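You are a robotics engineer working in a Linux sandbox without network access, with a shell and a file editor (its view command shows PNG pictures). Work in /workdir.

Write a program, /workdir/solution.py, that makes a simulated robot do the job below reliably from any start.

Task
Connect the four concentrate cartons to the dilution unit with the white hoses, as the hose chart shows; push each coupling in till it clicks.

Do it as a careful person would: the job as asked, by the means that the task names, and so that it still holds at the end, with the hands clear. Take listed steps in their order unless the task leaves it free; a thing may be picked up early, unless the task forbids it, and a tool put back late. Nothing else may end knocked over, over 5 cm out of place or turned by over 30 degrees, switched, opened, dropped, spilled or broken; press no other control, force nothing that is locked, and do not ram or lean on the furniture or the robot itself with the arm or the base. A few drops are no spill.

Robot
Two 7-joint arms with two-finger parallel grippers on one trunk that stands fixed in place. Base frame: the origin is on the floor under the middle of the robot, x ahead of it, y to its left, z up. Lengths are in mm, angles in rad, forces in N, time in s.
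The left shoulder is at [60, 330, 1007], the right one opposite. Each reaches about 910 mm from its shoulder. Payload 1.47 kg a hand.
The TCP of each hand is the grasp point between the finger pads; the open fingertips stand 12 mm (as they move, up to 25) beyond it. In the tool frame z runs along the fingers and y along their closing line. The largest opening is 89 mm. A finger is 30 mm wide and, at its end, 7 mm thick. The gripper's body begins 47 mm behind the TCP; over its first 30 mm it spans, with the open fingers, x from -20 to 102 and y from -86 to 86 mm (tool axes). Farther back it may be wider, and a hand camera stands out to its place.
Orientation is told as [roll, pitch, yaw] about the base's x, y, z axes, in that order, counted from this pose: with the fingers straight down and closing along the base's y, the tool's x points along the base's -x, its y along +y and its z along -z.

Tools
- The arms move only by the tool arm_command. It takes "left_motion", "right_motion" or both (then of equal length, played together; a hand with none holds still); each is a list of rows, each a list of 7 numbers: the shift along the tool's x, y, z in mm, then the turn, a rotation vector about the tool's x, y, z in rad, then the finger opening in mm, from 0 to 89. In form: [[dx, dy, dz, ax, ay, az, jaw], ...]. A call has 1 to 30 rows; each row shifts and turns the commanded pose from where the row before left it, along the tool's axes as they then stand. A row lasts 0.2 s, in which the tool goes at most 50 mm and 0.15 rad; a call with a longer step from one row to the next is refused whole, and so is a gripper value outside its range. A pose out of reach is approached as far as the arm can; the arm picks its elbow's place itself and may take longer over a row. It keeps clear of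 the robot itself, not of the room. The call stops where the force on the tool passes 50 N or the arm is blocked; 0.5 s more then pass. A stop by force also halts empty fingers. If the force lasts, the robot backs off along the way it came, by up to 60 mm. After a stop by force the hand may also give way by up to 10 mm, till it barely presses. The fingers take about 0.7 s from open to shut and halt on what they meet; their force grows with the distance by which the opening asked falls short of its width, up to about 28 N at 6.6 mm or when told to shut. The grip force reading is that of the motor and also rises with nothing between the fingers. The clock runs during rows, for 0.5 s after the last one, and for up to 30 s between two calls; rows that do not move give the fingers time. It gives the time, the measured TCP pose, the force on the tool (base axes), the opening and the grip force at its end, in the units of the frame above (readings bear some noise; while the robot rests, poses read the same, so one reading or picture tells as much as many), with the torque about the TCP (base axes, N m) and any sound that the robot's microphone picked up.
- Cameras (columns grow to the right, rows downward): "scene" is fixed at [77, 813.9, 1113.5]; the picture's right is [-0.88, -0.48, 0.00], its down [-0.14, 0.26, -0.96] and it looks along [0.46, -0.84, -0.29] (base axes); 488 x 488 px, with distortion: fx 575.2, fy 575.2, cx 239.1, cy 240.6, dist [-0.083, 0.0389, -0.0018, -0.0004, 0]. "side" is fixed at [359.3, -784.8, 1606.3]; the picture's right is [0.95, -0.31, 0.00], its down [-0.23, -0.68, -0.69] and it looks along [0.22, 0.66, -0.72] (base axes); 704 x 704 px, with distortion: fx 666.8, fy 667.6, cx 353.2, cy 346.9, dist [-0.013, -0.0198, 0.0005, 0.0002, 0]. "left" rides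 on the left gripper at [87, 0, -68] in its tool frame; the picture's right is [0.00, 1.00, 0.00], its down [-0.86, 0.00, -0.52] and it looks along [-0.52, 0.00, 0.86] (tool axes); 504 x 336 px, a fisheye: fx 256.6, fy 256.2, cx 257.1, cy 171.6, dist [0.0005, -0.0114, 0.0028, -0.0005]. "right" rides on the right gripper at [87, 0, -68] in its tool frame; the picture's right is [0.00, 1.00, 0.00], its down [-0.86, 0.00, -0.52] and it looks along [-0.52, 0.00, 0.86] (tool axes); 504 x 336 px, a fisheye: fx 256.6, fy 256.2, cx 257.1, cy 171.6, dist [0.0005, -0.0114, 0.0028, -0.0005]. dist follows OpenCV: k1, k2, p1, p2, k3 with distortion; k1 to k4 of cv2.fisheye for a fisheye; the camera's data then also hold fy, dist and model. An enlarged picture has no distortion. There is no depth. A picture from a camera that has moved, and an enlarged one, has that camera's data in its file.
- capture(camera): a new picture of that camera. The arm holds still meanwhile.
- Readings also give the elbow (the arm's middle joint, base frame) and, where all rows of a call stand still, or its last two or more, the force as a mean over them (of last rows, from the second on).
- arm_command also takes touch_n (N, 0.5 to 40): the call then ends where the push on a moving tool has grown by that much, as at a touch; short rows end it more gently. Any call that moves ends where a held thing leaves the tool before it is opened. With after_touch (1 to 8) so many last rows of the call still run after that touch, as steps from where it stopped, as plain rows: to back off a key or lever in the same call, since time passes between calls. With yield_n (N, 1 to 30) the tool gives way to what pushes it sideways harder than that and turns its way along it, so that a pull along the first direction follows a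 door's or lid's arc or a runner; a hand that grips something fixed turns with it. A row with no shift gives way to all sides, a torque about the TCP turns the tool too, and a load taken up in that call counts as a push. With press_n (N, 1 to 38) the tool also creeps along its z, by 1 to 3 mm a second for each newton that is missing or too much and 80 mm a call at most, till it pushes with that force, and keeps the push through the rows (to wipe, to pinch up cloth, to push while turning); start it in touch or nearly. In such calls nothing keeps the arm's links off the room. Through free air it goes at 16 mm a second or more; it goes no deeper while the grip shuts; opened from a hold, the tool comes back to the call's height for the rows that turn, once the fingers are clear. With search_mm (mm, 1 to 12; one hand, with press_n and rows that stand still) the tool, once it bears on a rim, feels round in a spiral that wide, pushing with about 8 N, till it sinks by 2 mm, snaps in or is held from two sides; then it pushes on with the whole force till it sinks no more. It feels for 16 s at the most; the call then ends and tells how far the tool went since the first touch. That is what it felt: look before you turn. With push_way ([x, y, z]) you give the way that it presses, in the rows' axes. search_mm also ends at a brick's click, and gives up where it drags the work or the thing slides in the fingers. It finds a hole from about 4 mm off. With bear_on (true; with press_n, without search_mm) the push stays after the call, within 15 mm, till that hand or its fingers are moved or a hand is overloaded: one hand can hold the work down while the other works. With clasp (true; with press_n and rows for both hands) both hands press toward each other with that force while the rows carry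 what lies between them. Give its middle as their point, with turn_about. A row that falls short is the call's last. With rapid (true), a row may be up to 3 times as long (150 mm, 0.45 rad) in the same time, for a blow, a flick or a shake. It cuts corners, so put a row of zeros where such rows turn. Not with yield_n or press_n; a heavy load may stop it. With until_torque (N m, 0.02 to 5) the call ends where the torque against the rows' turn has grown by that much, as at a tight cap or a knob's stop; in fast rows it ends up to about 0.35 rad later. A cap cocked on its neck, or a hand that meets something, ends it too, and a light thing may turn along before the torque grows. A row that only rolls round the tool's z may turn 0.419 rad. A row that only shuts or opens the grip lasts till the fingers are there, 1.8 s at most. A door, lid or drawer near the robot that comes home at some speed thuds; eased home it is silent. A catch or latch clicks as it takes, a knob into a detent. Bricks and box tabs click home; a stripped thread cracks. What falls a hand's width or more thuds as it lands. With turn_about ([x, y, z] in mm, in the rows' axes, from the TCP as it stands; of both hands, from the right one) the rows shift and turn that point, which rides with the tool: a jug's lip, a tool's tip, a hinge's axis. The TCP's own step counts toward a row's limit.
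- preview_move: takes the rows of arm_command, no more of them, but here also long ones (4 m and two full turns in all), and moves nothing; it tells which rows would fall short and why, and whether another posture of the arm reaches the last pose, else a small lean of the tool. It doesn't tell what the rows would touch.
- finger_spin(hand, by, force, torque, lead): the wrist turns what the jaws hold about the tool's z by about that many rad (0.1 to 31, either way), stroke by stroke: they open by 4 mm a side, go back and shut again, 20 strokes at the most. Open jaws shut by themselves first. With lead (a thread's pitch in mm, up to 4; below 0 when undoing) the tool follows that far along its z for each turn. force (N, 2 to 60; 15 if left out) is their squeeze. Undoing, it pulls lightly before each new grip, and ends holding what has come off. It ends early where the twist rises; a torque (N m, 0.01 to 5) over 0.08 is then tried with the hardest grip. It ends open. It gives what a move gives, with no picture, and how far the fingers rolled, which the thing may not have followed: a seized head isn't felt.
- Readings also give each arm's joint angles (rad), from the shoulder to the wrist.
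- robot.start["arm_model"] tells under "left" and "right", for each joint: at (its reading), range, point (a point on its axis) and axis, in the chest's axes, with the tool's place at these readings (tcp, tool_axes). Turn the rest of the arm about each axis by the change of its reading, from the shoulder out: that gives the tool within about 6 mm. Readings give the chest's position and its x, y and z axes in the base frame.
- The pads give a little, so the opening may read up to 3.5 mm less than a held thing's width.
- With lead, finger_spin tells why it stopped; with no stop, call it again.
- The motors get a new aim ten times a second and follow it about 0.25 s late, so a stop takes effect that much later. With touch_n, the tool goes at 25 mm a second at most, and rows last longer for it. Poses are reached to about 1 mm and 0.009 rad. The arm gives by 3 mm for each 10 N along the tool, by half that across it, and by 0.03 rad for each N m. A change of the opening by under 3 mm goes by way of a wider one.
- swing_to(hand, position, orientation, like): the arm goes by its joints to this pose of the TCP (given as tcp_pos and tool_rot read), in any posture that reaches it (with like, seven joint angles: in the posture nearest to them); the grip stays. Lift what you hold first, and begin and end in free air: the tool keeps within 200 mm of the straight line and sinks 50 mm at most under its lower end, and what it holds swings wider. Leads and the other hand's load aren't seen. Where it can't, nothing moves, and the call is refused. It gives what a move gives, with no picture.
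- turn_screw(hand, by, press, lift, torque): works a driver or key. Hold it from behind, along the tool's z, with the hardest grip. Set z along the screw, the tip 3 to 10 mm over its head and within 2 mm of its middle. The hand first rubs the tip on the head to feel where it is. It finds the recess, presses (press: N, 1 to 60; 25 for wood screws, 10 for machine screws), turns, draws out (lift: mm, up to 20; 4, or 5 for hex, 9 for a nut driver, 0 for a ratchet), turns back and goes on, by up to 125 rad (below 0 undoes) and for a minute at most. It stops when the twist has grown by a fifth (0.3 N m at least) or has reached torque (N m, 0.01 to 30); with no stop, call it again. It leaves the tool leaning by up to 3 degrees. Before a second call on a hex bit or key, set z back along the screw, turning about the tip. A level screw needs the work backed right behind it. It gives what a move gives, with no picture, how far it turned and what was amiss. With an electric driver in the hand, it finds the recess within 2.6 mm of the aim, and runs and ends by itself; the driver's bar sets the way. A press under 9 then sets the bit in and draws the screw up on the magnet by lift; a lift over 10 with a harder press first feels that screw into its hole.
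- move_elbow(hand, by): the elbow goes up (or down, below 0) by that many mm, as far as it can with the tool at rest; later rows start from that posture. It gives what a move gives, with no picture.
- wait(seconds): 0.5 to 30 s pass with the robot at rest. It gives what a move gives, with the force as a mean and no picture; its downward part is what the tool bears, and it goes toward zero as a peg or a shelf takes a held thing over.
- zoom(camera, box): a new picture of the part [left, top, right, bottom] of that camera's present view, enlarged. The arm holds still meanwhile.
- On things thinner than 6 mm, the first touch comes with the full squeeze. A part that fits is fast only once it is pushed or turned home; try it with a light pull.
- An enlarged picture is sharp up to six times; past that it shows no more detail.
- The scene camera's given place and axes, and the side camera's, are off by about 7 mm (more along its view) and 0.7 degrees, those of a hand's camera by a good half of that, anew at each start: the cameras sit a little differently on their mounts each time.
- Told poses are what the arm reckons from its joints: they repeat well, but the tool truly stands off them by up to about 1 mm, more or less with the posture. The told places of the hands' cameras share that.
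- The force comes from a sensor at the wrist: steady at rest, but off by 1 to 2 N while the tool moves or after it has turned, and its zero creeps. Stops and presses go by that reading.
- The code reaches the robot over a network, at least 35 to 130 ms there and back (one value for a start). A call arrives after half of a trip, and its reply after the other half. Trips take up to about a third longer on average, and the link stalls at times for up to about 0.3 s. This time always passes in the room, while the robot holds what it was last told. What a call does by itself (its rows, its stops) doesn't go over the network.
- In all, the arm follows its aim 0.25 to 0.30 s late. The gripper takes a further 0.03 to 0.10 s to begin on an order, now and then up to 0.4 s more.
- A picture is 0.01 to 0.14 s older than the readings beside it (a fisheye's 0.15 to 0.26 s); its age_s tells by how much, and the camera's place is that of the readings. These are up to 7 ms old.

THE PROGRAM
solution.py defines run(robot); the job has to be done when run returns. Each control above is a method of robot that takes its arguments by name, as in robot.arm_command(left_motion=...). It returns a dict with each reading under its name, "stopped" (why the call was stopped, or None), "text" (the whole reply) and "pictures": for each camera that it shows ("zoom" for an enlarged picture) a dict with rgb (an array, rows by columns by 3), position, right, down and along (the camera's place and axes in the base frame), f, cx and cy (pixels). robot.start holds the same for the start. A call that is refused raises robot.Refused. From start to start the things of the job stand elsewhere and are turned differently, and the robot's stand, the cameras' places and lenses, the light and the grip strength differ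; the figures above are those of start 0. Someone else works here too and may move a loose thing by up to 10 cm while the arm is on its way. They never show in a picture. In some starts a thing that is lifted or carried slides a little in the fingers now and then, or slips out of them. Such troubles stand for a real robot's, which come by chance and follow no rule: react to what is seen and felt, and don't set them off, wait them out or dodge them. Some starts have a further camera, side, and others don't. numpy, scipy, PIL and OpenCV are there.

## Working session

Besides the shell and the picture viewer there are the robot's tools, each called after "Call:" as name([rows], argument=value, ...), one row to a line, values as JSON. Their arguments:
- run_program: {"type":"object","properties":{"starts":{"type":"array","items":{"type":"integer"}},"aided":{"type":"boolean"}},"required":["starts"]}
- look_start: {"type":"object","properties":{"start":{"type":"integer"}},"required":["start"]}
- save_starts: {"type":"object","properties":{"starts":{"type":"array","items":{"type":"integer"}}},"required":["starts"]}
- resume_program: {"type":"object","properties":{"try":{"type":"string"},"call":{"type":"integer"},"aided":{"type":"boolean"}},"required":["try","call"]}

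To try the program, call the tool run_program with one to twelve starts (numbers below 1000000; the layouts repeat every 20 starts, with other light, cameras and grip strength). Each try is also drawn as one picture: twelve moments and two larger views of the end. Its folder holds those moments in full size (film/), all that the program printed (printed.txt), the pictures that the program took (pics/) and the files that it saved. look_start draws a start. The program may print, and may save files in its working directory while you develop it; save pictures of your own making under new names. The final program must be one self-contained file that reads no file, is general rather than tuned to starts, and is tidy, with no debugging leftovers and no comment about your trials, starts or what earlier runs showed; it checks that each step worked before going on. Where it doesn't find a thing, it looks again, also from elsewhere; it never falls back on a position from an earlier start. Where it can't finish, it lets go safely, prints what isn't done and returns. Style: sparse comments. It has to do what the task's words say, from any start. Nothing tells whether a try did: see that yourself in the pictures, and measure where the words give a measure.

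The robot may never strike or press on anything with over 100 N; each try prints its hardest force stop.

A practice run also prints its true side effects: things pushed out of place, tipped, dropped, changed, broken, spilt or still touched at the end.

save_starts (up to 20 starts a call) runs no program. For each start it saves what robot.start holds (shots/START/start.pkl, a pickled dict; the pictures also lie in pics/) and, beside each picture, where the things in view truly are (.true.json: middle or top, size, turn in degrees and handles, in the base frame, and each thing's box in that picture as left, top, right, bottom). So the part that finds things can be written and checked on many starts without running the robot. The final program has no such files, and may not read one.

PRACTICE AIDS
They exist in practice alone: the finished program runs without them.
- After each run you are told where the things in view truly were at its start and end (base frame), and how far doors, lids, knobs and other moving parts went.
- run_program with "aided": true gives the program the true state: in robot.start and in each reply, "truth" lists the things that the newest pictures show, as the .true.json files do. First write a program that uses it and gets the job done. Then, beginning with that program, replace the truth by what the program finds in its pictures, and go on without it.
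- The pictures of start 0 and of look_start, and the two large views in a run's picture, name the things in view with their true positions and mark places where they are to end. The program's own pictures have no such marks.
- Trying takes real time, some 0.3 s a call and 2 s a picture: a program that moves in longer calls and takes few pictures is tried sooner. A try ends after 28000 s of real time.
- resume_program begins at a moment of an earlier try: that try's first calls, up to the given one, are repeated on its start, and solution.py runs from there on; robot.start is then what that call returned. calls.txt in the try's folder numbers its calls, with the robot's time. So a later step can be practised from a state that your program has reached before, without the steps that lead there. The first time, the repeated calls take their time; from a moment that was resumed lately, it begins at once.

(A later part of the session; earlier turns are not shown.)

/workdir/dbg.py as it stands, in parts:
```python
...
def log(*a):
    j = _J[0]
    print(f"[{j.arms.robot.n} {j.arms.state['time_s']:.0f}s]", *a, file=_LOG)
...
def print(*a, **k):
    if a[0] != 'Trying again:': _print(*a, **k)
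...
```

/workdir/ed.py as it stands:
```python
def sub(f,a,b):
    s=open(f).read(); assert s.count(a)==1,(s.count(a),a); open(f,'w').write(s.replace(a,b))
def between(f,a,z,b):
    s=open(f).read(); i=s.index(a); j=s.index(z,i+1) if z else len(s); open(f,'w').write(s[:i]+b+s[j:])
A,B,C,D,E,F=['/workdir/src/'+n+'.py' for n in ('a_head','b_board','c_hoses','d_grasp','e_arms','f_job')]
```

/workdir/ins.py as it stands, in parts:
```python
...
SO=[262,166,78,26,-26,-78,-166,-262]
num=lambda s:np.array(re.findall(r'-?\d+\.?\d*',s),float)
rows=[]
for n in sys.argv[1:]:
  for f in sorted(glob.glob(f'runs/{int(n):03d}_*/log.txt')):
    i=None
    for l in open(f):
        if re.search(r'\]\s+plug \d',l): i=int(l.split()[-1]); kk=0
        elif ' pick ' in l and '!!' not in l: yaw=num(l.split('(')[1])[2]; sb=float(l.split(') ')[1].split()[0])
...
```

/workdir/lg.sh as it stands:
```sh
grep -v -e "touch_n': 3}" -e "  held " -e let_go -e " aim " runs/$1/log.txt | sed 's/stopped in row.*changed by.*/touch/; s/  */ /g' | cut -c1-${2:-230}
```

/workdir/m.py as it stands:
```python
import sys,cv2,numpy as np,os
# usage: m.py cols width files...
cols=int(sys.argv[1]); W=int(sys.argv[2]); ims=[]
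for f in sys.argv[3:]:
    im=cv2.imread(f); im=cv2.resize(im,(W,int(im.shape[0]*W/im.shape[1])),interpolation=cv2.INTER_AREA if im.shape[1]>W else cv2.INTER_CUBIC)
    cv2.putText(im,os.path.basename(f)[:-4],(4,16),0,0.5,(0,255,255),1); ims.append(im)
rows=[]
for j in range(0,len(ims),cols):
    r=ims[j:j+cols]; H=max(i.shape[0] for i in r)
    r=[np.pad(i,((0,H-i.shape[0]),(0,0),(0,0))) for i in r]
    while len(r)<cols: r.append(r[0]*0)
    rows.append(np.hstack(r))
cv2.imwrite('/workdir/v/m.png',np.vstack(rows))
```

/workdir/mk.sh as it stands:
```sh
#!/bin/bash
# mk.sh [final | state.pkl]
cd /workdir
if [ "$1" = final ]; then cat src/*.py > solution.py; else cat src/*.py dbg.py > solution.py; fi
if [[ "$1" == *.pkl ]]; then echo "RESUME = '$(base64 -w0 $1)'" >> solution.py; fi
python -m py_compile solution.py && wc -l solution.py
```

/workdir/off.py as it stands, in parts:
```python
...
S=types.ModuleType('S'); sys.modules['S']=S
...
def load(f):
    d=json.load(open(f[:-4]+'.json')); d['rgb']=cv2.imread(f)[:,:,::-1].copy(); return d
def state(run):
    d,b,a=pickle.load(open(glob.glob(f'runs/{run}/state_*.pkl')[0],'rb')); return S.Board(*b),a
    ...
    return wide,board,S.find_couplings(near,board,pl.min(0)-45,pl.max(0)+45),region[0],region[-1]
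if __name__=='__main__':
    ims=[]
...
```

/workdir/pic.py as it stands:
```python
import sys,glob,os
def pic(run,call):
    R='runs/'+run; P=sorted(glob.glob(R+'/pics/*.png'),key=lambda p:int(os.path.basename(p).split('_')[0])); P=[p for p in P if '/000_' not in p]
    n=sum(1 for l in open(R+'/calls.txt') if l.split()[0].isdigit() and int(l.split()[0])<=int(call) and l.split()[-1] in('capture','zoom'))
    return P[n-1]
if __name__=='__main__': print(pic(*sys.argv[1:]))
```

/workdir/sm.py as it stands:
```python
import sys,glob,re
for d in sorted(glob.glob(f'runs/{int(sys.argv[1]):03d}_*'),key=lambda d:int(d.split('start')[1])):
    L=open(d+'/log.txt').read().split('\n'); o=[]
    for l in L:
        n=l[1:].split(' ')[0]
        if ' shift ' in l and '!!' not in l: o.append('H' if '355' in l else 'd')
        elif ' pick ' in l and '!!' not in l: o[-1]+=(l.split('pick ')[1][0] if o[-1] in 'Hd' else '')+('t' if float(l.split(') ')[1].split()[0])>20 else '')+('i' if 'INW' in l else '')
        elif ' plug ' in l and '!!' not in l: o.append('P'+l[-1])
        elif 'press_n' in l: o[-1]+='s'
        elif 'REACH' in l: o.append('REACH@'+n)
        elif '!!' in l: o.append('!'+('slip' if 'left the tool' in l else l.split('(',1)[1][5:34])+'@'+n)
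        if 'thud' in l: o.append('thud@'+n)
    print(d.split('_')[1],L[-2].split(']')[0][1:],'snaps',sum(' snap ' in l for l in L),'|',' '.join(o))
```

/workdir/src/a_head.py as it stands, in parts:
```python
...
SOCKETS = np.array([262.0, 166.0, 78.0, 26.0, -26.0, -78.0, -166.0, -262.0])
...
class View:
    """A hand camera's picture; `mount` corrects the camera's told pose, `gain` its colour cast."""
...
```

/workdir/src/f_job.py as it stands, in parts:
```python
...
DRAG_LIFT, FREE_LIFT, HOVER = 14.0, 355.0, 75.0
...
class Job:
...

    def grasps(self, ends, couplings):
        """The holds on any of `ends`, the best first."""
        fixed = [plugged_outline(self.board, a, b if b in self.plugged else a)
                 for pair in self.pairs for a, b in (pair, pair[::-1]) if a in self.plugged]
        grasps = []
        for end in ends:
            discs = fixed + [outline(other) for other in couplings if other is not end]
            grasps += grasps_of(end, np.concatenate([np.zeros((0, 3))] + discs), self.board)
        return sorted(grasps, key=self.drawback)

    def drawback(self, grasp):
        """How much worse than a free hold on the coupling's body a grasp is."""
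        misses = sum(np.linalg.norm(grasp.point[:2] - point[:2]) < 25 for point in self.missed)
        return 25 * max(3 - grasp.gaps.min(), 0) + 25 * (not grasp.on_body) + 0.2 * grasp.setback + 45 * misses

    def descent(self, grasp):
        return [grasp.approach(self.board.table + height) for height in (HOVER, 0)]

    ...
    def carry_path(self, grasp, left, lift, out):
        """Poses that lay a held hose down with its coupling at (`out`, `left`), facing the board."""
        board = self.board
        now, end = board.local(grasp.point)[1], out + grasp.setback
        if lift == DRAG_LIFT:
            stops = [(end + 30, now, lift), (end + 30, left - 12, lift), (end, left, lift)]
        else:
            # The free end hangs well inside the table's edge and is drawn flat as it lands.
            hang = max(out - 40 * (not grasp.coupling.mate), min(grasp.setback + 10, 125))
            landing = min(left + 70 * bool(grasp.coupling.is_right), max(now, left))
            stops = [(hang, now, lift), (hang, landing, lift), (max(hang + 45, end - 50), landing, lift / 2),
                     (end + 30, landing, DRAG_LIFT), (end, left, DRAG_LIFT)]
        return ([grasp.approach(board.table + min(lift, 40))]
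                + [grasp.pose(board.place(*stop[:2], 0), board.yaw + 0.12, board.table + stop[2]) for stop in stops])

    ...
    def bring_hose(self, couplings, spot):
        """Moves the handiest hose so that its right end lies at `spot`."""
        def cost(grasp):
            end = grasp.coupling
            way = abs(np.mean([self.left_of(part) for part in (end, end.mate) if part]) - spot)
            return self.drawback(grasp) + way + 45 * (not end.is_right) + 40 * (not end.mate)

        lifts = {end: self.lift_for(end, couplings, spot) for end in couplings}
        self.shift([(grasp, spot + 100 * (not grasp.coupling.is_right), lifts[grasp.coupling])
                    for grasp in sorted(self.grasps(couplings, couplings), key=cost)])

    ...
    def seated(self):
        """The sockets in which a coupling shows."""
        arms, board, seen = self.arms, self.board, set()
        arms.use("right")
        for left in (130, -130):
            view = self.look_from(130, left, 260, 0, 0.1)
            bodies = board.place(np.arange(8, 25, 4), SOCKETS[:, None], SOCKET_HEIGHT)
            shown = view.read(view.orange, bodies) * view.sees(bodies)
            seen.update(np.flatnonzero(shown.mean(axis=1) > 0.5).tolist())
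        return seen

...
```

```bash
cd /workdir && cat > p3.py <<'E'
from ed import *
sub(F,"def grasps(self, ends, couplings):","def grasps(self, ends, couplings, lift=DRAG_LIFT):")
sub(F,"return sorted(grasps, key=self.drawback)","return sorted(grasps, key=lambda grasp: self.drawback(grasp, lift))")
between(F,"    def drawback","    def descent",'''    def drawback(self, grasp, lift=DRAG_LIFT):
        """A hose is best dragged by a coupling, and best lifted near its bend, where it cannot hook others."""
        misses = sum(np.linalg.norm(grasp.point[:2] - point[:2]) < 25 for point in self.missed)
        if lift == DRAG_LIFT:
            place = 25 * (not grasp.on_body) + 0.2 * grasp.setback
        else:
            place = 25 + 0.6 * abs(grasp.setback - 140)
        return place + 25 * max(3 - grasp.gaps.min(), 0) + 45 * misses

''')
between(F,"            # The free end hangs well","        return ([grasp.approach",'''            # The ends hang well inside the table's edge and are drawn flat as they land.
            hang = max(out - 40 * (not grasp.coupling.mate), min(grasp.setback + 10, 125))
            stops = [(hang, now, lift), (hang, left, lift), (max(hang + 45, end - 50), left, lift / 2),
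                     (end + 30, left, DRAG_LIFT), (end, left, DRAG_LIFT)]
''')
sub(F,'''            return self.drawback(grasp) + way + 45 * (not end.is_right) + 40 * (not end.mate)''',
'''            return self.drawback(grasp, lifts[end]) + way + 20 * (not end.is_right) + 65 * (not end.mate)''')
sub(F,"spot + 100 * (not grasp.coupling.is_right)","spot + 30 * (not grasp.coupling.is_right)")
sub(F,"shown.mean(axis=1) > 0.5","shown.mean(axis=1) > 0.65")
E
python p3.py; ./mk.sh
```

```text
1208 solution.py
```

Call:
run_program(starts=[21,22,24,26,28,29,31,33])

```text
start 21: the program ran to its end; ended at 578 s after 349 calls; force stops 0; side effects: none; picture: runs/017_start21/film.png
truly, at the start (base frame, mm): white suction hose middle [427.0, 356.0, 733.0]; orange hose coupling middle [542.0, 316.0, 737.0], turned -118.0 degrees; orange hose coupling middle [524.0, 282.0, 738.0], turned -118.0 degrees; white suction hose middle [576.0, 181.0, 734.0]; orange hose coupling middle [697.0, 184.0, 737.0], turned -98.0 degrees; orange hose coupling middle [692.0, 145.0, 737.0], turned -98.0 degrees; white suction hose middle [395.0, 151.0, 735.0]; orange hose coupling middle [517.0, 141.0, 737.0], turned -104.0 degrees; orange hose coupling middle [503.0, 92.0, 738.0], turned -109.0 degrees; white suction hose middle [475.0, 95.0, 734.0]; orange hose coupling middle [595.0, 71.0, 737.0], turned -110.0 degrees; orange hose coupling middle [581.0, 34.0, 737.0], turned -111.0 degrees; blue spray button middle [670.0, 100.0, 837.0], slid to -0.0 (shut 0.0, open 5.0); blue spray head middle [670.0, 100.0, 805.0], turned 0.0 degrees; blue-topped spray bottle middle [670.0, 100.0, 776.0], turned 0.0 degrees; sponge middle [690.0, 270.0, 746.0]
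truly, at the end (base frame, mm): white suction hose middle [541.0, -117.0, 770.0]; orange hose coupling middle [643.0, 2.0, 785.0], turned -89.0 degrees; orange hose coupling middle [644.0, -234.0, 785.0], turned -91.0 degrees; white suction hose middle [533.0, -188.0, 765.0]; orange hose coupling middle [639.0, -285.0, 785.0], turned 88.0 degrees; orange hose coupling middle [643.0, -94.0, 785.0], turned 91.0 degrees; white suction hose middle [543.0, -306.0, 768.0]; orange hose coupling middle [643.0, -183.0, 786.0], turned -88.0 degrees; orange hose coupling middle [644.0, -426.0, 786.0], turned -91.0 degrees; white suction hose middle [536.0, -432.0, 764.0]; orange hose coupling middle [644.0, -522.0, 786.0], turned 89.0 degrees; orange hose coupling middle [643.0, -339.0, 785.0], turned 92.0 degrees
truly, parts that move: blue spray button slides from 0 (shut) to 5 (open) mm: -0 at the start, -0 to -0 on the way, -0 at the end; dip tube of the white head turns from -32 (shut) to 32 (open) degrees: -0.1 at the start, -0.1 to -0.1 on the way, -0.1 at the end; white spray button slides from 0 (shut) to 5 (open) mm: -0 at the start, -0 to -0 on the way, -0 at the end; dip tube of the blue head turns from -32 (shut) to 32 (open) degrees: -0.1 at the start, -0.1 to -0.1 on the way, -0.1 at the end
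plugged 8

start 22: the program ran to its end; ended at 737 s after 395 calls; force stops 1, the hardest at 50 N; side effects: none; picture: runs/017_start22/film.png
truly, at the start (base frame, mm): white suction hose middle [386.0, 329.0, 734.0]; orange hose coupling middle [501.0, 368.0, 737.0], turned -80.0 degrees; orange hose coupling middle [508.0, 329.0, 737.0], turned -80.0 degrees; white suction hose middle [425.0, 269.0, 734.0]; orange hose coupling middle [544.0, 292.0, 737.0], turned -88.0 degrees; orange hose coupling middle [546.0, 253.0, 737.0], turned -88.0 degrees; white suction hose middle [353.0, 221.0, 735.0]; orange hose coupling middle [469.0, 229.0, 740.0], turned 102.0 degrees; orange hose coupling middle [470.0, 208.0, 738.0], turned 75.0 degrees; white suction hose middle [429.0, 118.0, 734.0]; orange hose coupling middle [549.0, 134.0, 737.0], turned -91.0 degrees; orange hose coupling middle [547.0, 95.0, 737.0], turned -90.0 degrees; yellow concentrate carton middle [644.0, -71.0, 813.0], turned -92.0 degrees; red concentrate carton middle [647.0, 25.0, 813.0], turned -92.0 degrees; blue spray button middle [620.0, 150.0, 837.0], slid to -0.0 (shut 0.0, open 5.0); blue spray head middle [620.0, 150.0, 805.0], turned 0.0 degrees
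truly, at the end (base frame, mm): white suction hose middle [486.0, -90.0, 778.0]; orange hose coupling middle [593.0, 26.0, 785.0], turned -91.0 degrees; orange hose coupling middle [587.0, -209.0, 786.0], turned -92.0 degrees; white suction hose middle [480.0, -158.0, 787.0]; orange hose coupling middle [591.0, -70.0, 786.0], turned -90.0 degrees; orange hose coupling middle [582.0, -261.0, 785.0], turned -93.0 degrees; white suction hose middle [484.0, -275.0, 767.0]; orange hose coupling middle [580.0, -399.0, 786.0], turned 86.0 degrees; orange hose coupling middle [588.0, -158.0, 786.0], turned 90.0 degrees; white suction hose middle [472.0, -402.0, 761.0]; orange hose coupling middle [583.0, -314.0, 786.0], turned -90.0 degrees; orange hose coupling middle [578.0, -496.0, 786.0], turned -93.0 degrees; blue concentrate carton middle [635.0, -499.0, 813.0], turned -92.0 degrees; green concentrate carton middle [638.0, -402.0, 813.0], turned -92.0 degrees; white spray button middle [612.0, -655.0, 839.0], slid to -0.0 (shut 0.0, open 5.0); white spray head middle [612.0, -655.0, 807.0], turned 70.0 degrees
truly, parts that move: blue spray button slides from 0 (shut) to 5 (open) mm: -0 at the start, -0 to -0 on the way, -0 at the end; white spray button slides from 0 (shut) to 5 (open) mm: -0 at the start, -0 to -0 on the way, -0 at the end; dip tube of the white head turns from -32 (shut) to 32 (open) degrees: -0.1 at the start, -0.1 to -0.1 on the way, -0.1 at the end; dip tube of the blue head turns from -32 (shut) to 32 (open) degrees: -0.1 at the start, -0.1 to -0.1 on the way, -0.1 at the end
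plugged 8

start 24: the program ran to its end; ended at 975 s after 701 calls; force stops 0; side effects: none; picture: runs/017_start24/film.png
truly, at the start (base frame, mm): white suction hose middle [582.0, 350.0, 734.0]; orange hose coupling middle [678.0, 299.0, 737.0], turned -106.0 degrees; orange hose coupling middle [668.0, 262.0, 737.0], turned -106.0 degrees; white suction hose middle [421.0, 309.0, 734.0]; orange hose coupling middle [533.0, 355.0, 737.0], turned -80.0 degrees; orange hose coupling middle [543.0, 318.0, 737.0], turned -76.0 degrees; white suction hose middle [356.0, 241.0, 731.0]; orange hose coupling middle [473.0, 232.0, 738.0], turned 90.0 degrees; orange hose coupling middle [469.0, 209.0, 739.0], turned 70.0 degrees; white suction hose middle [455.0, 174.0, 734.0]; orange hose coupling middle [574.0, 197.0, 737.0], turned -88.0 degrees; orange hose coupling middle [575.0, 158.0, 737.0], turned -88.0 degrees; yellow concentrate carton middle [700.0, 6.0, 813.0], turned -90.0 degrees; red concentrate carton middle [700.0, 102.0, 813.0], turned -90.0 degrees; blue spray button middle [670.0, 200.0, 837.0], slid to -0.0 (shut 0.0, open 5.0); dilution unit middle [700.0, -160.0, 834.0], turned -90.0 degrees
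truly, at the end (base frame, mm): white suction hose middle [533.0, 32.0, 747.0]; orange hose coupling middle [643.0, 6.0, 785.0], turned -91.0 degrees; orange hose coupling middle [600.0, -72.0, 738.0], turned -110.0 degrees; white suction hose middle [421.0, 309.0, 734.0]; orange hose coupling middle [533.0, 355.0, 738.0], turned -80.0 degrees; orange hose coupling middle [543.0, 318.0, 737.0], turned -76.0 degrees; white suction hose middle [542.0, -204.0, 772.0]; orange hose coupling middle [643.0, -325.0, 786.0], turned 88.0 degrees; orange hose coupling middle [643.0, -83.0, 786.0], turned 92.0 degrees; white suction hose middle [535.0, -331.0, 761.0]; orange hose coupling middle [643.0, -239.0, 786.0], turned -88.0 degrees; orange hose coupling middle [643.0, -422.0, 786.0], turned -91.0 degrees; white spray button middle [662.0, -605.0, 839.0], slid to -0.0 (shut 0.0, open 5.0); white spray head middle [662.0, -605.0, 807.0], turned 70.0 degrees
truly, parts that move: blue spray button slides from 0 (shut) to 5 (open) mm: -0 at the start, -0 to -0 on the way, -0 at the end; white spray button slides from 0 (shut) to 5 (open) mm: -0 at the start, -0 to -0 on the way, -0 at the end; dip tube of the blue head turns from -32 (shut) to 32 (open) degrees: -0.1 at the start, -0.1 to -0.1 on the way, -0.1 at the end; dip tube of the white head turns from -32 (shut) to 32 (open) degrees: -0.1 at the start, -0.1 to -0.1 on the way, -0.1 at the end
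Giving up: a hose could not be connected
Not connected: carton 2 and inlet C
Not connected: carton 1 and inlet B
plugged 5

start 26: the program ran to its end; ended at 1039 s after 685 calls; force stops 0; side effects: none; picture: runs/017_start26/film.png
truly, at the start (base frame, mm): white suction hose middle [367.0, 267.0, 737.0]; orange hose coupling middle [451.0, 348.0, 739.0], turned 139.0 degrees; orange hose coupling middle [475.0, 316.0, 738.0], turned 110.0 degrees; white suction hose middle [408.0, 210.0, 734.0]; orange hose coupling middle [526.0, 217.0, 737.0], turned -96.0 degrees; orange hose coupling middle [530.0, 195.0, 737.0], turned -90.0 degrees; white suction hose middle [360.0, 103.0, 736.0]; orange hose coupling middle [463.0, 164.0, 738.0], turned -66.0 degrees; orange hose coupling middle [476.0, 139.0, 738.0], turned -67.0 degrees; white suction hose middle [428.0, 74.0, 735.0]; orange hose coupling middle [549.0, 86.0, 738.0], turned -94.0 degrees; orange hose coupling middle [546.0, 42.0, 738.0], turned -96.0 degrees; blue spray button middle [620.0, 100.0, 837.0], slid to -0.0 (shut 0.0, open 5.0); blue spray head middle [620.0, 100.0, 805.0], turned 0.0 degrees; yellow concentrate carton middle [649.0, -113.0, 813.0], turned -91.0 degrees; red concentrate carton middle [651.0, -17.0, 813.0], turned -91.0 degrees
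truly, at the end (base frame, mm): white suction hose middle [366.0, 268.0, 735.0]; orange hose coupling middle [453.0, 347.0, 739.0], turned 137.0 degrees; orange hose coupling middle [475.0, 316.0, 738.0], turned 109.0 degrees; white suction hose middle [467.0, -110.0, 751.0]; orange hose coupling middle [555.0, -198.0, 738.0], turned 58.0 degrees; orange hose coupling middle [594.0, -112.0, 786.0], turned 88.0 degrees; white suction hose middle [487.0, -320.0, 771.0]; orange hose coupling middle [591.0, -201.0, 786.0], turned -89.0 degrees; orange hose coupling middle [586.0, -442.0, 786.0], turned -94.0 degrees; white suction hose middle [479.0, -437.0, 775.0]; orange hose coupling middle [588.0, -356.0, 786.0], turned -90.0 degrees; orange hose coupling middle [584.0, -540.0, 785.0], turned -92.0 degrees; green concentrate carton middle [643.0, -445.0, 813.0], turned -92.0 degrees; blue concentrate carton middle [641.0, -541.0, 813.0], turned -91.0 degrees; white spray button middle [612.0, -705.0, 839.0], slid to -0.0 (shut 0.0, open 5.0)
truly, parts that move: blue spray button slides from 0 (shut) to 5 (open) mm: -0 at the start, -0 to -0 on the way, -0 at the end; white spray button slides from 0 (shut) to 5 (open) mm: -0 at the start, -0 to -0 on the way, -0 at the end; dip tube of the white head turns from -32 (shut) to 32 (open) degrees: -0.1 at the start, -0.1 to -0.1 on the way, -0.1 at the end; dip tube of the blue head turns from -32 (shut) to 32 (open) degrees: -0.1 at the start, -0.1 to -0.1 on the way, -0.1 at the end
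Giving up: a hose could not be connected
Not connected: carton 2 and inlet C
Not connected: carton 1 and inlet B
plugged 5

start 28: the program ran to its end; ended at 611 s after 372 calls; force stops 0; side effects: none; picture: runs/017_start28/film.png
truly, at the start (base frame, mm): white suction hose middle [345.0, 310.0, 734.0]; orange hose coupling middle [466.0, 318.0, 737.0], turned -95.0 degrees; orange hose coupling middle [462.0, 280.0, 737.0], turned -95.0 degrees; white suction hose middle [424.0, 231.0, 734.0]; orange hose coupling middle [545.0, 244.0, 737.0], turned -93.0 degrees; orange hose coupling middle [543.0, 205.0, 737.0], turned -93.0 degrees; white suction hose middle [341.0, 125.0, 734.0]; orange hose coupling middle [455.0, 165.0, 737.0], turned -80.0 degrees; orange hose coupling middle [462.0, 127.0, 737.0], turned -80.0 degrees; white suction hose middle [413.0, 81.0, 734.0]; orange hose coupling middle [536.0, 92.0, 737.0], turned -111.0 degrees; orange hose coupling middle [522.0, 55.0, 737.0], turned -111.0 degrees; yellow concentrate carton middle [650.0, -94.0, 813.0], turned -90.0 degrees; blue spray button middle [620.0, 100.0, 837.0], slid to -0.0 (shut 0.0, open 5.0); red concentrate carton middle [650.0, 2.0, 813.0], turned -90.0 degrees; blue spray head middle [620.0, 100.0, 805.0], turned 0.0 degrees
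truly, at the end (base frame, mm): white suction hose middle [492.0, -117.0, 769.0]; orange hose coupling middle [594.0, 1.0, 786.0], turned -89.0 degrees; orange hose coupling middle [594.0, -234.0, 786.0], turned -90.0 degrees; white suction hose middle [486.0, -191.0, 762.0]; orange hose coupling middle [594.0, -95.0, 786.0], turned -89.0 degrees; orange hose coupling middle [593.0, -286.0, 785.0], turned -91.0 degrees; white suction hose middle [492.0, -305.0, 763.0]; orange hose coupling middle [592.0, -183.0, 786.0], turned -88.0 degrees; orange hose coupling middle [591.0, -426.0, 786.0], turned -92.0 degrees; white suction hose middle [486.0, -440.0, 760.0]; orange hose coupling middle [593.0, -339.0, 785.0], turned -89.0 degrees; orange hose coupling middle [592.0, -521.0, 786.0], turned -93.0 degrees; green concentrate carton middle [649.0, -426.0, 813.0], turned -90.0 degrees; blue concentrate carton middle [651.0, -522.0, 813.0], turned -91.0 degrees; white spray button middle [612.0, -705.0, 839.0], slid to -0.0 (shut 0.0, open 5.0)
truly, parts that move: blue spray button slides from 0 (shut) to 5 (open) mm: -0 at the start, -0 to -0 on the way, -0 at the end; white spray button slides from 0 (shut) to 5 (open) mm: -0 at the start, -0 to -0 on the way, -0 at the end; dip tube of the white head turns from -32 (shut) to 32 (open) degrees: -0.1 at the start, -0.1 to -0.1 on the way, -0.1 at the end; dip tube of the blue head turns from -32 (shut) to 32 (open) degrees: -0.1 at the start, -0.1 to -0.1 on the way, -0.1 at the end
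plugged 8

start 29: the program ran to its end; ended at 784 s after 525 calls; force stops 0; side effects: none; picture: runs/017_start29/film.png
truly, at the start (base frame, mm): white suction hose middle [410.0, 419.0, 734.0]; orange hose coupling middle [531.0, 417.0, 737.0], turned -100.0 degrees; orange hose coupling middle [524.0, 379.0, 737.0], turned -100.0 degrees; white suction hose middle [419.0, 314.0, 734.0]; orange hose coupling middle [539.0, 336.0, 737.0], turned -89.0 degrees; orange hose coupling middle [540.0, 297.0, 737.0], turned -89.0 degrees; white suction hose middle [413.0, 251.0, 734.0]; orange hose coupling middle [535.0, 253.0, 737.0], turned -98.0 degrees; orange hose coupling middle [529.0, 214.0, 737.0], turned -98.0 degrees; white suction hose middle [437.0, 144.0, 734.0]; orange hose coupling middle [555.0, 173.0, 737.0], turned -85.0 degrees; orange hose coupling middle [558.0, 134.0, 737.0], turned -85.0 degrees; yellow concentrate carton middle [700.0, 6.0, 813.0], turned -90.0 degrees; dilution unit middle [700.0, -160.0, 834.0], turned -90.0 degrees
truly, at the end (base frame, mm): white suction hose middle [541.0, -17.0, 768.0]; orange hose coupling middle [643.0, 102.0, 785.0], turned -89.0 degrees; orange hose coupling middle [643.0, -134.0, 786.0], turned -90.0 degrees; white suction hose middle [535.0, -90.0, 763.0]; orange hose coupling middle [643.0, 6.0, 786.0], turned -89.0 degrees; orange hose coupling middle [643.0, -186.0, 785.0], turned -91.0 degrees; white suction hose middle [543.0, -205.0, 765.0]; orange hose coupling middle [643.0, -83.0, 786.0], turned -88.0 degrees; orange hose coupling middle [643.0, -325.0, 786.0], turned -92.0 degrees; white suction hose middle [535.0, -330.0, 761.0]; orange hose coupling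 middle [643.0, -238.0, 786.0], turned -89.0 degrees; orange hose coupling middle [643.0, -422.0, 786.0], turned -91.0 degrees; white spray button middle [662.0, -605.0, 839.0], slid to -0.0 (shut 0.0, open 5.0); white spray head middle [662.0, -605.0, 807.0], turned 70.0 degrees
truly, parts that move: white spray button slides from 0 (shut) to 5 (open) mm: -0 at the start, -0 to -0 on the way, -0 at the end; blue spray button slides from 0 (shut) to 5 (open) mm: -0 at the start, -0 to -0 on the way, -0 at the end; dip tube of the white head turns from -32 (shut) to 32 (open) degrees: -0.1 at the start, -0.1 to -0.1 on the way, -0.1 at the end; dip tube of the blue head turns from -32 (shut) to 32 (open) degrees: -0.1 at the start, -0.1 to -0.1 on the way, -0.1 at the end
plugged 8

start 31: the program ran to its end; ended at 696 s after 403 calls; force stops 0; side effects: none; picture: runs/017_start31/film.png
truly, at the start (base frame, mm): white suction hose middle [462.0, 116.0, 740.0]; orange hose coupling middle [578.0, 147.0, 737.0], turned -86.0 degrees; orange hose coupling middle [581.0, 108.0, 737.0], turned -86.0 degrees; white suction hose middle [340.0, 201.0, 734.0]; orange hose coupling middle [461.0, 190.0, 737.0], turned -104.0 degrees; orange hose coupling middle [451.0, 152.0, 737.0], turned -104.0 degrees; white suction hose middle [383.0, 107.0, 734.0]; orange hose coupling middle [504.0, 108.0, 738.0], turned -99.0 degrees; orange hose coupling middle [498.0, 69.0, 737.0], turned -99.0 degrees; white suction hose middle [274.0, -34.0, 733.0]; orange hose coupling middle [383.0, 18.0, 737.0], turned -73.0 degrees; orange hose coupling middle [394.0, -19.0, 737.0], turned -73.0 degrees; yellow concentrate carton middle [600.0, -144.0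, 813.0], turned -90.0 degrees; red concentrate carton middle [600.0, -48.0, 813.0], turned -90.0 degrees; blue spray button middle [570.0, 50.0, 837.0], slid to -0.0 (shut 0.0, open 5.0); blue spray head middle [570.0, 50.0, 805.0], turned 0.0 degrees
truly, at the end (base frame, mm): white suction hose middle [436.0, -239.0, 766.0]; orange hose coupling middle [544.0, -336.0, 786.0], turned 89.0 degrees; orange hose coupling middle [544.0, -145.0, 786.0], turned 92.0 degrees; white suction hose middle [441.0, -167.0, 772.0]; orange hose coupling middle [545.0, -49.0, 786.0], turned -90.0 degrees; orange hose coupling middle [544.0, -284.0, 785.0], turned -91.0 degrees; white suction hose middle [447.0, -354.0, 765.0]; orange hose coupling middle [543.0, -474.0, 786.0], turned 87.0 degrees; orange hose coupling middle [544.0, -233.0, 786.0], turned 92.0 degrees; white suction hose middle [435.0, -481.0, 761.0]; orange hose coupling middle [544.0, -389.0, 786.0], turned -89.0 degrees; orange hose coupling middle [544.0, -572.0, 786.0], turned -91.0 degrees; green concentrate carton middle [601.0, -476.0, 813.0], turned -91.0 degrees; blue concentrate carton middle [601.0, -572.0, 813.0], turned -90.0 degrees; dilution unit middle [602.0, -310.0, 834.0], turned -90.0 degrees; white spray button middle [562.0, -755.0, 839.0], slid to -0.0 (shut 0.0, open 5.0)
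truly, parts that move: blue spray button slides from 0 (shut) to 5 (open) mm: -0 at the start, -0 to -0 on the way, -0 at the end; white spray button slides from 0 (shut) to 5 (open) mm: -0 at the start, -0 to -0 on the way, -0 at the end; dip tube of the blue head turns from -32 (shut) to 32 (open) degrees: -0.1 at the start, -0.1 to -0.1 on the way, -0.1 at the end; dip tube of the white head turns from -32 (shut) to 32 (open) degrees: -0.1 at the start, -0.1 to -0.1 on the way, -0.1 at the end
plugged 8

start 33: the program ran to its end; ended at 701 s after 382 calls; force stops 0; side effects: none; picture: runs/017_start33/film.png
truly, at the start (base frame, mm): white suction hose middle [450.0, 330.0, 734.0]; orange hose coupling middle [572.0, 330.0, 737.0], turned -99.0 degrees; orange hose coupling middle [566.0, 291.0, 737.0], turned -99.0 degrees; white suction hose middle [505.0, 220.0, 734.0]; orange hose coupling middle [626.0, 236.0, 737.0], turned -91.0 degrees; orange hose coupling middle [625.0, 197.0, 737.0], turned -92.0 degrees; white suction hose middle [404.0, 174.0, 731.0]; orange hose coupling middle [515.0, 137.0, 738.0], turned 76.0 degrees; orange hose coupling middle [503.0, 110.0, 739.0], turned 53.0 degrees; white suction hose middle [424.0, 1.0, 733.0]; orange hose coupling middle [518.0, 77.0, 737.0], turned -60.0 degrees; orange hose coupling middle [538.0, 43.0, 737.0], turned -60.0 degrees; blue spray button middle [720.0, 100.0, 837.0], slid to -0.0 (shut 0.0, open 5.0); blue spray head middle [720.0, 100.0, 805.0], turned 0.0 degrees; yellow concentrate carton middle [699.0, -121.0, 813.0], turned -87.0 degrees; red concentrate carton middle [694.0, -25.0, 813.0], turned -87.0 degrees
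truly, at the end (base frame, mm): white suction hose middle [542.0, -152.0, 771.0]; orange hose coupling middle [638.0, -28.0, 785.0], turned -86.0 degrees; orange hose coupling middle [650.0, -263.0, 786.0], turned -87.0 degrees; white suction hose middle [539.0, -227.0, 765.0]; orange hose coupling middle [642.0, -124.0, 785.0], turned -86.0 degrees; orange hose coupling middle [653.0, -315.0, 786.0], turned -88.0 degrees; white suction hose middle [571.0, -339.0, 776.0]; orange hose coupling middle [647.0, -213.0, 786.0], turned 96.0 degrees; orange hose coupling middle [660.0, -455.0, 786.0], turned 92.0 degrees; white suction hose middle [552.0, -465.0, 764.0]; orange hose coupling middle [665.0, -550.0, 786.0], turned 92.0 degrees; orange hose coupling middle [655.0, -368.0, 785.0], turned 94.0 degrees
truly, parts that move: blue spray button slides from 0 (shut) to 5 (open) mm: -0 at the start, -0 to -0 on the way, -0 at the end; white spray button slides from 0 (shut) to 5 (open) mm: -0 at the start, -0 to -0 on the way, -0 at the end; dip tube of the white head turns from -32 (shut) to 32 (open) degrees: -0.1 at the start, -0.1 to -0.1 on the way, -0.1 at the end; dip tube of the blue head turns from -32 (shut) to 32 (open) degrees: -0.1 at the start, -0.1 to -0.1 on the way, -0.1 at the end
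plugged 8
```

```bash
cd /workdir; python sm.py 17 | cut -c1-700; ./lg.sh 017_start21 260 | grep -A7 "plug 4"; grep -B6 -A2 -i "50\b.*N\|passed\|blocked" runs/017_start22/log.txt | cut -c1-200 | head -24
```

```text
start21 349 578s snaps 7 | Hlt drt P5i P7s drt P2i P6 !slip@167 drt P6s Hlt drt P1 P4ss dl REACH@303 P0 P3
start22 395 736s snaps 7 | dr P5i P7 Hlt dr P2 P6 dl P1 P4ss !coupling did not click')@231 P4ss !coupling did not click')@254 P4ss !coupling did not click')@280 P4ss !coupling did not click')@305 P4ss dl P0s P3
start24 701 975s snaps 5 | dr P5i thud@65 !slip@65 dr P5s P7s Hlt drt P2 P6s Hlti dr P1 drt drt drt drt drt drt d !and can take hold of the hose@364 drt drt drt drt drt drt drt drt drt drt drt drt drt drt drt drt drt drt drt drt
start26 685 1039s snaps 5 | Hrt P5s P7iss !coupling did not click')@91 P7is dr P2s P6s Hlt drt P1ss P4 !slip@252 drt drt drt drt drt drt drt drt drt drt drt drt drt drt drt drt drt drt drt drt drt drt drt drt drt drt
start28 372 611s snaps 8 | dr P5i drti P7s dr P2is P6 dr P1s drt drt drt drt P4 dr P0s P3
start29 525 784s snaps 8 | dr P5i P7 dr P2 P6 dl P1 P4 !slip@200 drt drt drt drt drt drt drt drt drt drt drt drt P4s dl P0 P3 !slip@474 drt P3s
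start31 403 696s snaps 8 | REACH@26 dr P5i P7i Hrt !fingers did not get down to t@105 Hrt drt dr P2ss drt P6 Hrt drt dr P1s P4 !slip@300 drt P4s dr P0s P3
start33 382 700s snaps 8 | REACH@27 Hrt drti P5i P7is Hlt drt drti dr P2iss P6 !fingers did not get down to t@229 P6ss dlt P1i P4 dl REACH@337 P0 P3
[268 435s] plug 4
[268 435s] pick r (43,111,-12° 0.83 ?) 8.0 [5.8 6.5] 
[276 447s] ring 1.4
[279 450s] cmd r {'touch_n': 17} [ 37.1 -24. 74.6] F [-0.8, 0.2, 0.1] w 14.8 touch
[280 452s] cmd r {'press_n': 18, 'search_mm': 7} [ 28.5 -26.3 72.1] F [-1.1, -0.4, 0.2] w 14.8 stopped in row 3 (right hand): it sank and bears again, or is held fro
[281 460s] cmd r {'press_n': 25, 'search_mm': 11} [ 26.8 -27.4 72.5] F [-7.0, 1.0, 0.3] w 14.8 None
[282 477s] cmd r {'touch_n': 4} [ 26.9 -27.5 72.5] F [0.7, 2.4, -3.1] w 14.8 touch
[284 481s] STEP (0,) [1, 2, 4, 5, 6, 7]
[93 148s]     cmd r {'touch_n': 17} [  21.5 -260.5   74.8] F [-0.4, -0.2, -0.2] w 14.8 snap stopped in row 9 (right hand): the force on the tool changed by as muc
[95 153s] STEP (2,) [5, 7]
[101 160s]   survey l 440 (139,437,-17° 0.76 R) (142,458,18° 0.71 L) (66,484,3° 0.88 R) (69,523,3° 0.89 L) (106,559,11° 0.90 R) (114,597,11° 0.91 L)
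[101 160s]   shift [(66, 355.0)]
[102 160s]   pick l (142,458,18° 0.71 L) 135.5 [6.5 6.5] 
[104 167s]     aim [-0.3  1.5  0. ] 0.0
[106 169s]     cmd l {'touch_n': 3} [273.7 429.6  24.8] F [0.0, -0.6, 0.3] w 18.8  stopped in row 9 (left hand): the force on the tool passed its limit a
[108 173s]     held 4.8 [273.4 429.3  25.5]
[110 183s]   let_go [220.3 169.6  39. ] 4.8
--
[139 224s]   plug 2
[139 224s]   pick r (126,182,38° 0.79 L) 8.0 [6.5 6.5] 
[141 228s]     aim [-1.3 -0.5 -0. ] 0.3
[143 230s]     cmd r {'touch_n': 3} [135.2 173.7  27.1] F [0.1, 0.1, 0.3] w 27.7  stopped in row 9 (right hand): the force on the tool changed by as muc
[145 235s]     held 14.8 [135.5 173.9  28.4]
[147 238s]     ring -0.4
[150 241s]     cmd r {'touch_n': 17} [23.8 78.4 75. ] F [-0.7, 0.9, -2.6] w 14.8 snap stopped in row 10 (right hand): the force on the tool changed by as mu
[152 246s] STEP (2, 6) [2, 5, 7]
[157 250s]   survey r 58 (51,39,1° 0.86 ?)
```

```bash
cd /workdir && ./lg.sh 017_start22 200 | grep -A40 -m1 "STEP (1, 4)" | grep -v -e STEP -e " plug " -e '!!'; for s in 24 26 29; do ./lg.sh 017_start$s 120 | grep -A30 -m1 "STEP (1, 4)" | grep -e survey -e pick | head -8; done; grep -A12 -m3 "STEP (1, 4)" runs/017_start24/log.txt | tail -12 | cut -c1-140
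```

```text
[213 339s] survey r 146 (51,108,-10° 0.88 ?)
[214 339s] pick r (51,108,-10° 0.88 ?) 8.0 [5.6 6.5] 
[224 354s] ring 1.1
[228 358s] cmd r {'touch_n': 17} [ 24.2 -24.8 66.7] F [-1.3, 0.2, 1.7] w 14.8 touch
[229 361s] cmd r {'press_n': 18, 'search_mm': 7} [ 22.7 -28. 78.9] F [-9.1, 9.3, -0.1] w 14.8 None
[230 376s] cmd r {'press_n': 25, 'search_mm': 11} [ 21.2 -26.9 84.6] F [-5.5, 0.4, 3.6] w 14.8 None
[231 392s] cmd r {'touch_n': 4} [ 37.6 -27.7 84.5] F [0.1, -0.1, -0.4] w 14.8 None
[240 405s] survey r 146 (43,-25,4° 0.81 ?)
[241 405s] pick r (43,-25,4° 0.81 ?) 8.0 [6.5 6.5] 
[249 417s] ring 0.8
[251 420s] cmd r {'touch_n': 17} [ 34.3 -25.2 72.2] F [0.2, 0.6, 0.3] w 14.8 touch
[252 422s] cmd r {'press_n': 18, 'search_mm': 7} [ 24.7 -20.2 67.2] F [-7.2, -4.0, -4.2] w 14.8 None
[253 439s] cmd r {'press_n': 25, 'search_mm': 11} [ 17.4 -24. 65.5] F [-1.0, -0.6, 0.4] w 14.8 stopped in row 3 (right hand): it sank and bears again, or is held fro
[254 448s] cmd r {'touch_n': 4} [ 35.6 -23.3 65.7] F [0.0, 0.3, -0.4] w 14.8 None
[264 462s] survey r 146 (56,-21,0° 0.83 ?)
[265 462s] pick r (56,-21,0° 0.83 ?) 8.0 [6.5 6.5] 
[273 474s] ring 0.9
[277 479s] cmd r {'touch_n': 17} [ 33.9 -25.7 70.9] F [0.1, 0.3, 0.0] w 14.8 touch
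[278 481s] cmd r {'press_n': 18, 'search_mm': 7} [ 20.6 -32.4 60.9] F [-1.6, 0.8, 2.0] w 14.8 stopped in row 3 (right hand): it sank and bears again, or is held fro
[279 495s] cmd r {'press_n': 25, 'search_mm': 11} [ 16.2 -32.4 60.8] F [-0.5, -0.1, -0.3] w 14.8 stopped in row 3 (right hand): it sank and bears again, or is held fro
[280 507s] cmd r {'touch_n': 4} [ 33.8 -32.5 60.7] F [0.1, 0.2, 0.2] w 14.8 None
[290 521s] survey r 146 (57,-31,-1° 0.84 ?)
[291 521s] pick r (57,-31,-1° 0.84 ?) 8.0 [6.5 6.5] 
[300 534s] ring 1.1
[302 537s] cmd r {'touch_n': 17} [ 33.9 -25.3 74.8] F [-0.9, -0.1, 0.1] w 14.8 touch
[303 539s] cmd r {'press_n': 18, 'search_mm': 7} [ 28. -18.7 75.3] F [-6.4, 0.0, -4.6] w 14.8 None
[304 556s] cmd r {'press_n': 25, 'search_mm': 11} [ 16.2 -25.6 74.9] F [-3.6, 2.0, 1.7] w 14.8 None
[305 573s] cmd r {'touch_n': 4} [ 33.5 -27.1 74.9] F [0.0, 0.1, -0.6] w 14.8 None
[262 425s] survey r 146
[266 427s] survey r 14 (39,177,52° 0.86 ?)
[267 427s] pick r (39,177,52° 0.86 ?) 55.5 [6.5 3.1] 
[282 447s] survey r 146 (75,80,-31° 0.84 ?)
[283 447s] pick r (75,80,-31° 0.84 ?) 45.5 [6.5 6.5] 
[298 468s] survey r 146 (57,87,-21° 0.84 ?)
[299 468s] pick r (57,87,-21° 0.84 ?) 45.5 [6.5 6.5] 
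[315 490s] survey r 146 (61,85,-23° 0.84 ?)
[244 470s] survey r 146 (50,115,-5° 0.85 ?)
[245 470s] pick r (50,115,-5° 0.85 ?) 8.0 [6.5 6.5] 
[258 486s] survey r 146 (41,84,-30° 0.81 ?)
[259 486s] pick r (41,84,-30° 0.81 ?) 45.5 [6.5 6.5] 
[275 508s] survey r 146 (47,82,-31° 0.82 ?)
[276 508s] pick r (47,82,-31° 0.82 ?) 45.5 [6.5 6.5] 
[291 529s] survey r 146 (47,84,-31° 0.82 ?)
[292 529s] pick r (47,84,-31° 0.82 ?) 45.5 [6.5 6.5] 
[192 312s] survey r 146 (51,120,-5° 0.85 ?)
[193 312s] pick r (51,120,-5° 0.85 ?) 8.0 [6.5 6.5] 
[206 329s] survey r 146 (30,113,-18° 0.83 ?)
[207 329s] pick r (30,113,-18° 0.83 ?) 45.5 [6.5 6.5] 
[223 351s] survey r 146 (43,94,-28° 0.85 ?)
[224 351s] pick r (43,94,-28° 0.85 ?) 45.5 [6.5 6.5] 
[240 374s] survey r 146 (49,88,-30° 0.87 ?)
[241 374s] pick r (49,88,-30° 0.87 ?) 45.5 [6.5 6.5] 
[298 468s]   survey r 146 (57,87,-21° 0.84 ?)
[298 468s]   shift [(124, 14.0)]
[299 468s]   pick r (57,87,-21° 0.84 ?) 45.5 [6.5 6.5] 
[301 472s]     aim [0.6 0.8 0. ] 0.0
[304 475s]     cmd r {'touch_n': 3} [ 96.8 107.8  25.2] F [0.0, -0.2, 0.8] w 18.5  stopped in row 9 (right hand): the force on the tool chan
[306 479s]     held 4.8 [ 96.7 108.   25.2]
[307 483s]   let_go [108.1 123.1  39.5] 4.8
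[308 483s]     cmd r {'touch_n': 3} [107.5 123.2  29.5] F [0.5, -0.1, 0.0] w 4.8  None
[311 488s] STEP (1, 4) [1, 2, 5, 6, 7]
[315 490s]   survey r 146 (61,85,-23° 0.84 ?)
[315 490s]   shift [(124, 14.0)]
[316 490s]   pick r (61,85,-23° 0.84 ?) 45.5 [6.5 6.5] 
```

```bash
cd /workdir && python m.py 4 480 $(python pic.py 017_start22 224) $(python pic.py 017_start22 249) $(python pic.py 017_start22 147) $(python pic.py 017_start21 276) runs/017_start22/sv_213.png runs/017_start24/sv_298.png runs/017_start26/sv_291.png runs/017_start29/sv_240.png
```

```text
(no output)
```

View /workdir/v/m.png

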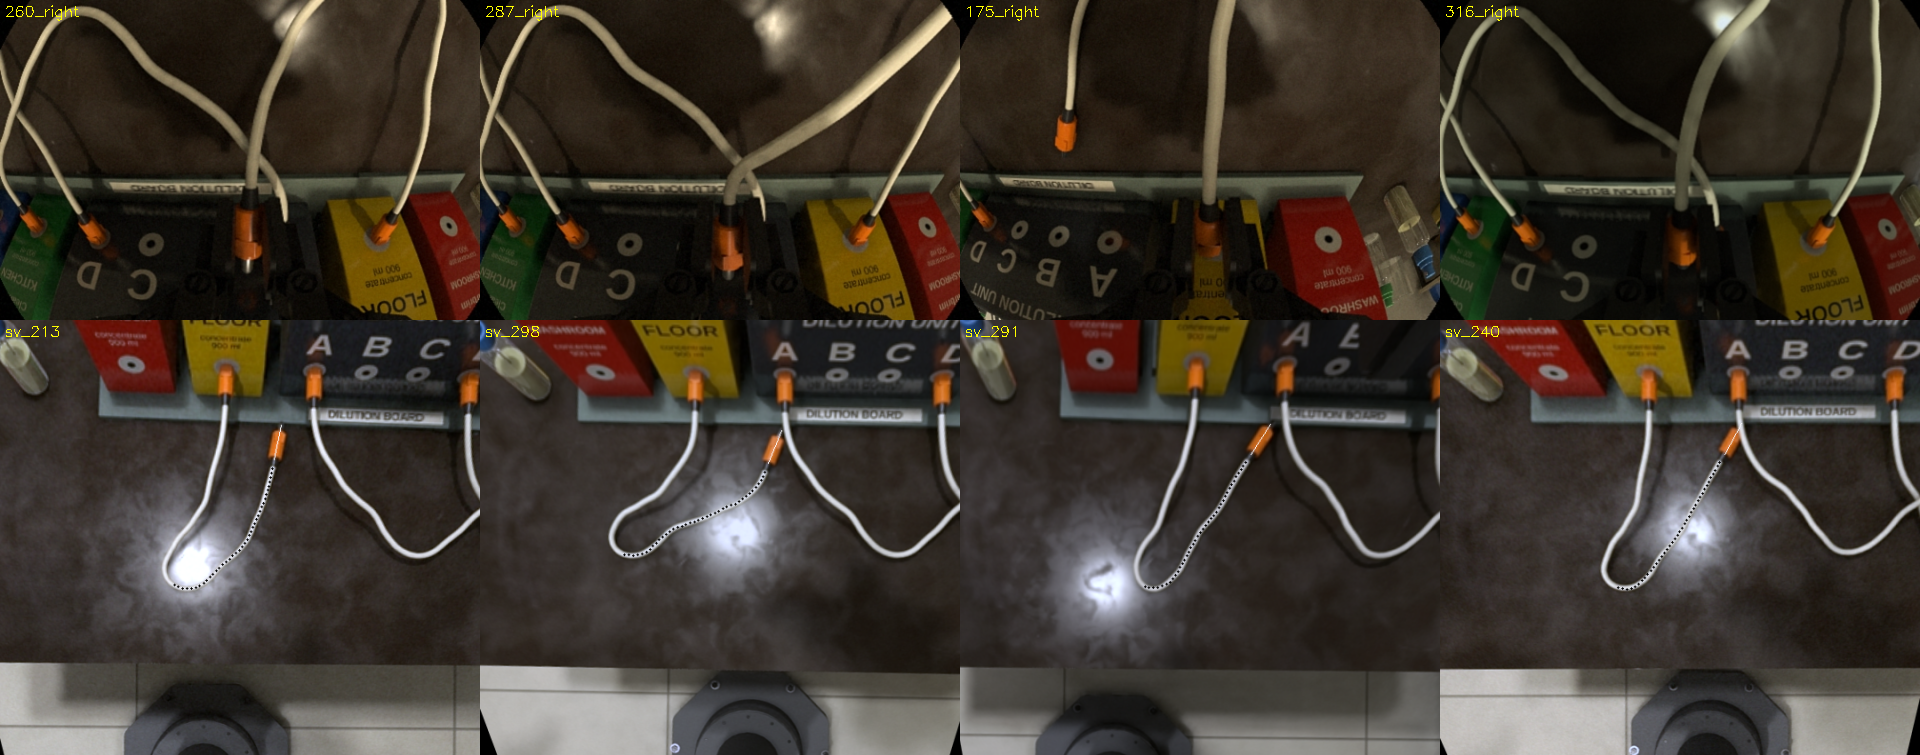

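```bash
cd /workdir && cat > att.py <<'E'
from off import *
num=lambda s:np.array(re.findall(r'-?\d+\.?\d*',s),float)
def attempts(*ns):
  A=[]
  for n in ns:
    for f in sorted(glob.glob(f'runs/{int(n):03d}_*/log.txt')):
      a=None
      for l in open(f):
        c=int(l[1:].split()[0])
        if 'STEP' in l: a=None
        if re.search(r'\]\s+plug \d',l): a=dict(run=f.split('/')[1],i=int(l.split()[-1]),P=[],ok=0)
        elif a is None or '!!' in l: continue
        elif "n': 17" in l or 'press_n' in l:
            a['P'].append(num(l.split('}')[1])[:3]-[a['sb'],S.SOCKETS[a['i']]+a['ring'],a['held'][3]+47.5]); a['ok']='snap' in l
            if len(a['P'])==1: A.append(a)
        elif ' pick ' in l: a['at']=num(l.split('(')[1])[:3]; a['sb']=float(l.split(') ')[1].split()[0]); a['h']={'l':'left','r':'right'}[l.split('pick ')[1][0]]
        elif ' aim ' in l: a['aim']=c
        elif ' held ' in l: a['held']=num(l.split('held')[1])
        elif ' ring ' in l: a['ring']=float(l.split()[-1]); a['call']=c
  return A
def view_of(a,k='call'):
    b,m=state(a['run']); return S.View(load(pic(a['run'],a[k])),m['mount'][a['h']],m['gain'][a['h']]),b
if __name__=='__main__':
    A=attempts(15,17); print(len(A))
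    bad=[a for a in A if len(a['P'])>2]; mid=[a for a in A if len(a['P'])==2][::3][:14]; good=[a for a in A if len(a['P'])==1][::5][:14]
    rows=[]
    for G in (bad,mid,good):
        ims=[]
        for a in G[:14]:
            v,b=view_of(a); im=cv2.resize(v.picture['rgb'][170:300,228:292,::-1],None,fx=2,fy=2,interpolation=cv2.INTER_CUBIC); im=(255*(im/255)**.7).astype(np.uint8)
            cv2.putText(im,f"{a['run'][9:]} P{a['i']} {a['P'][0][2]:.0f} {a['P'][-1][2]:.0f}",(1,12),0,.42,(0,255,255)); ims.append(im)
        while len(ims)<14: ims.append(ims[0]*0)
        rows.append(np.hstack(ims))
    cv2.imwrite('v/m.png',np.vstack(rows))
E
python att.py
```

```text
112
```

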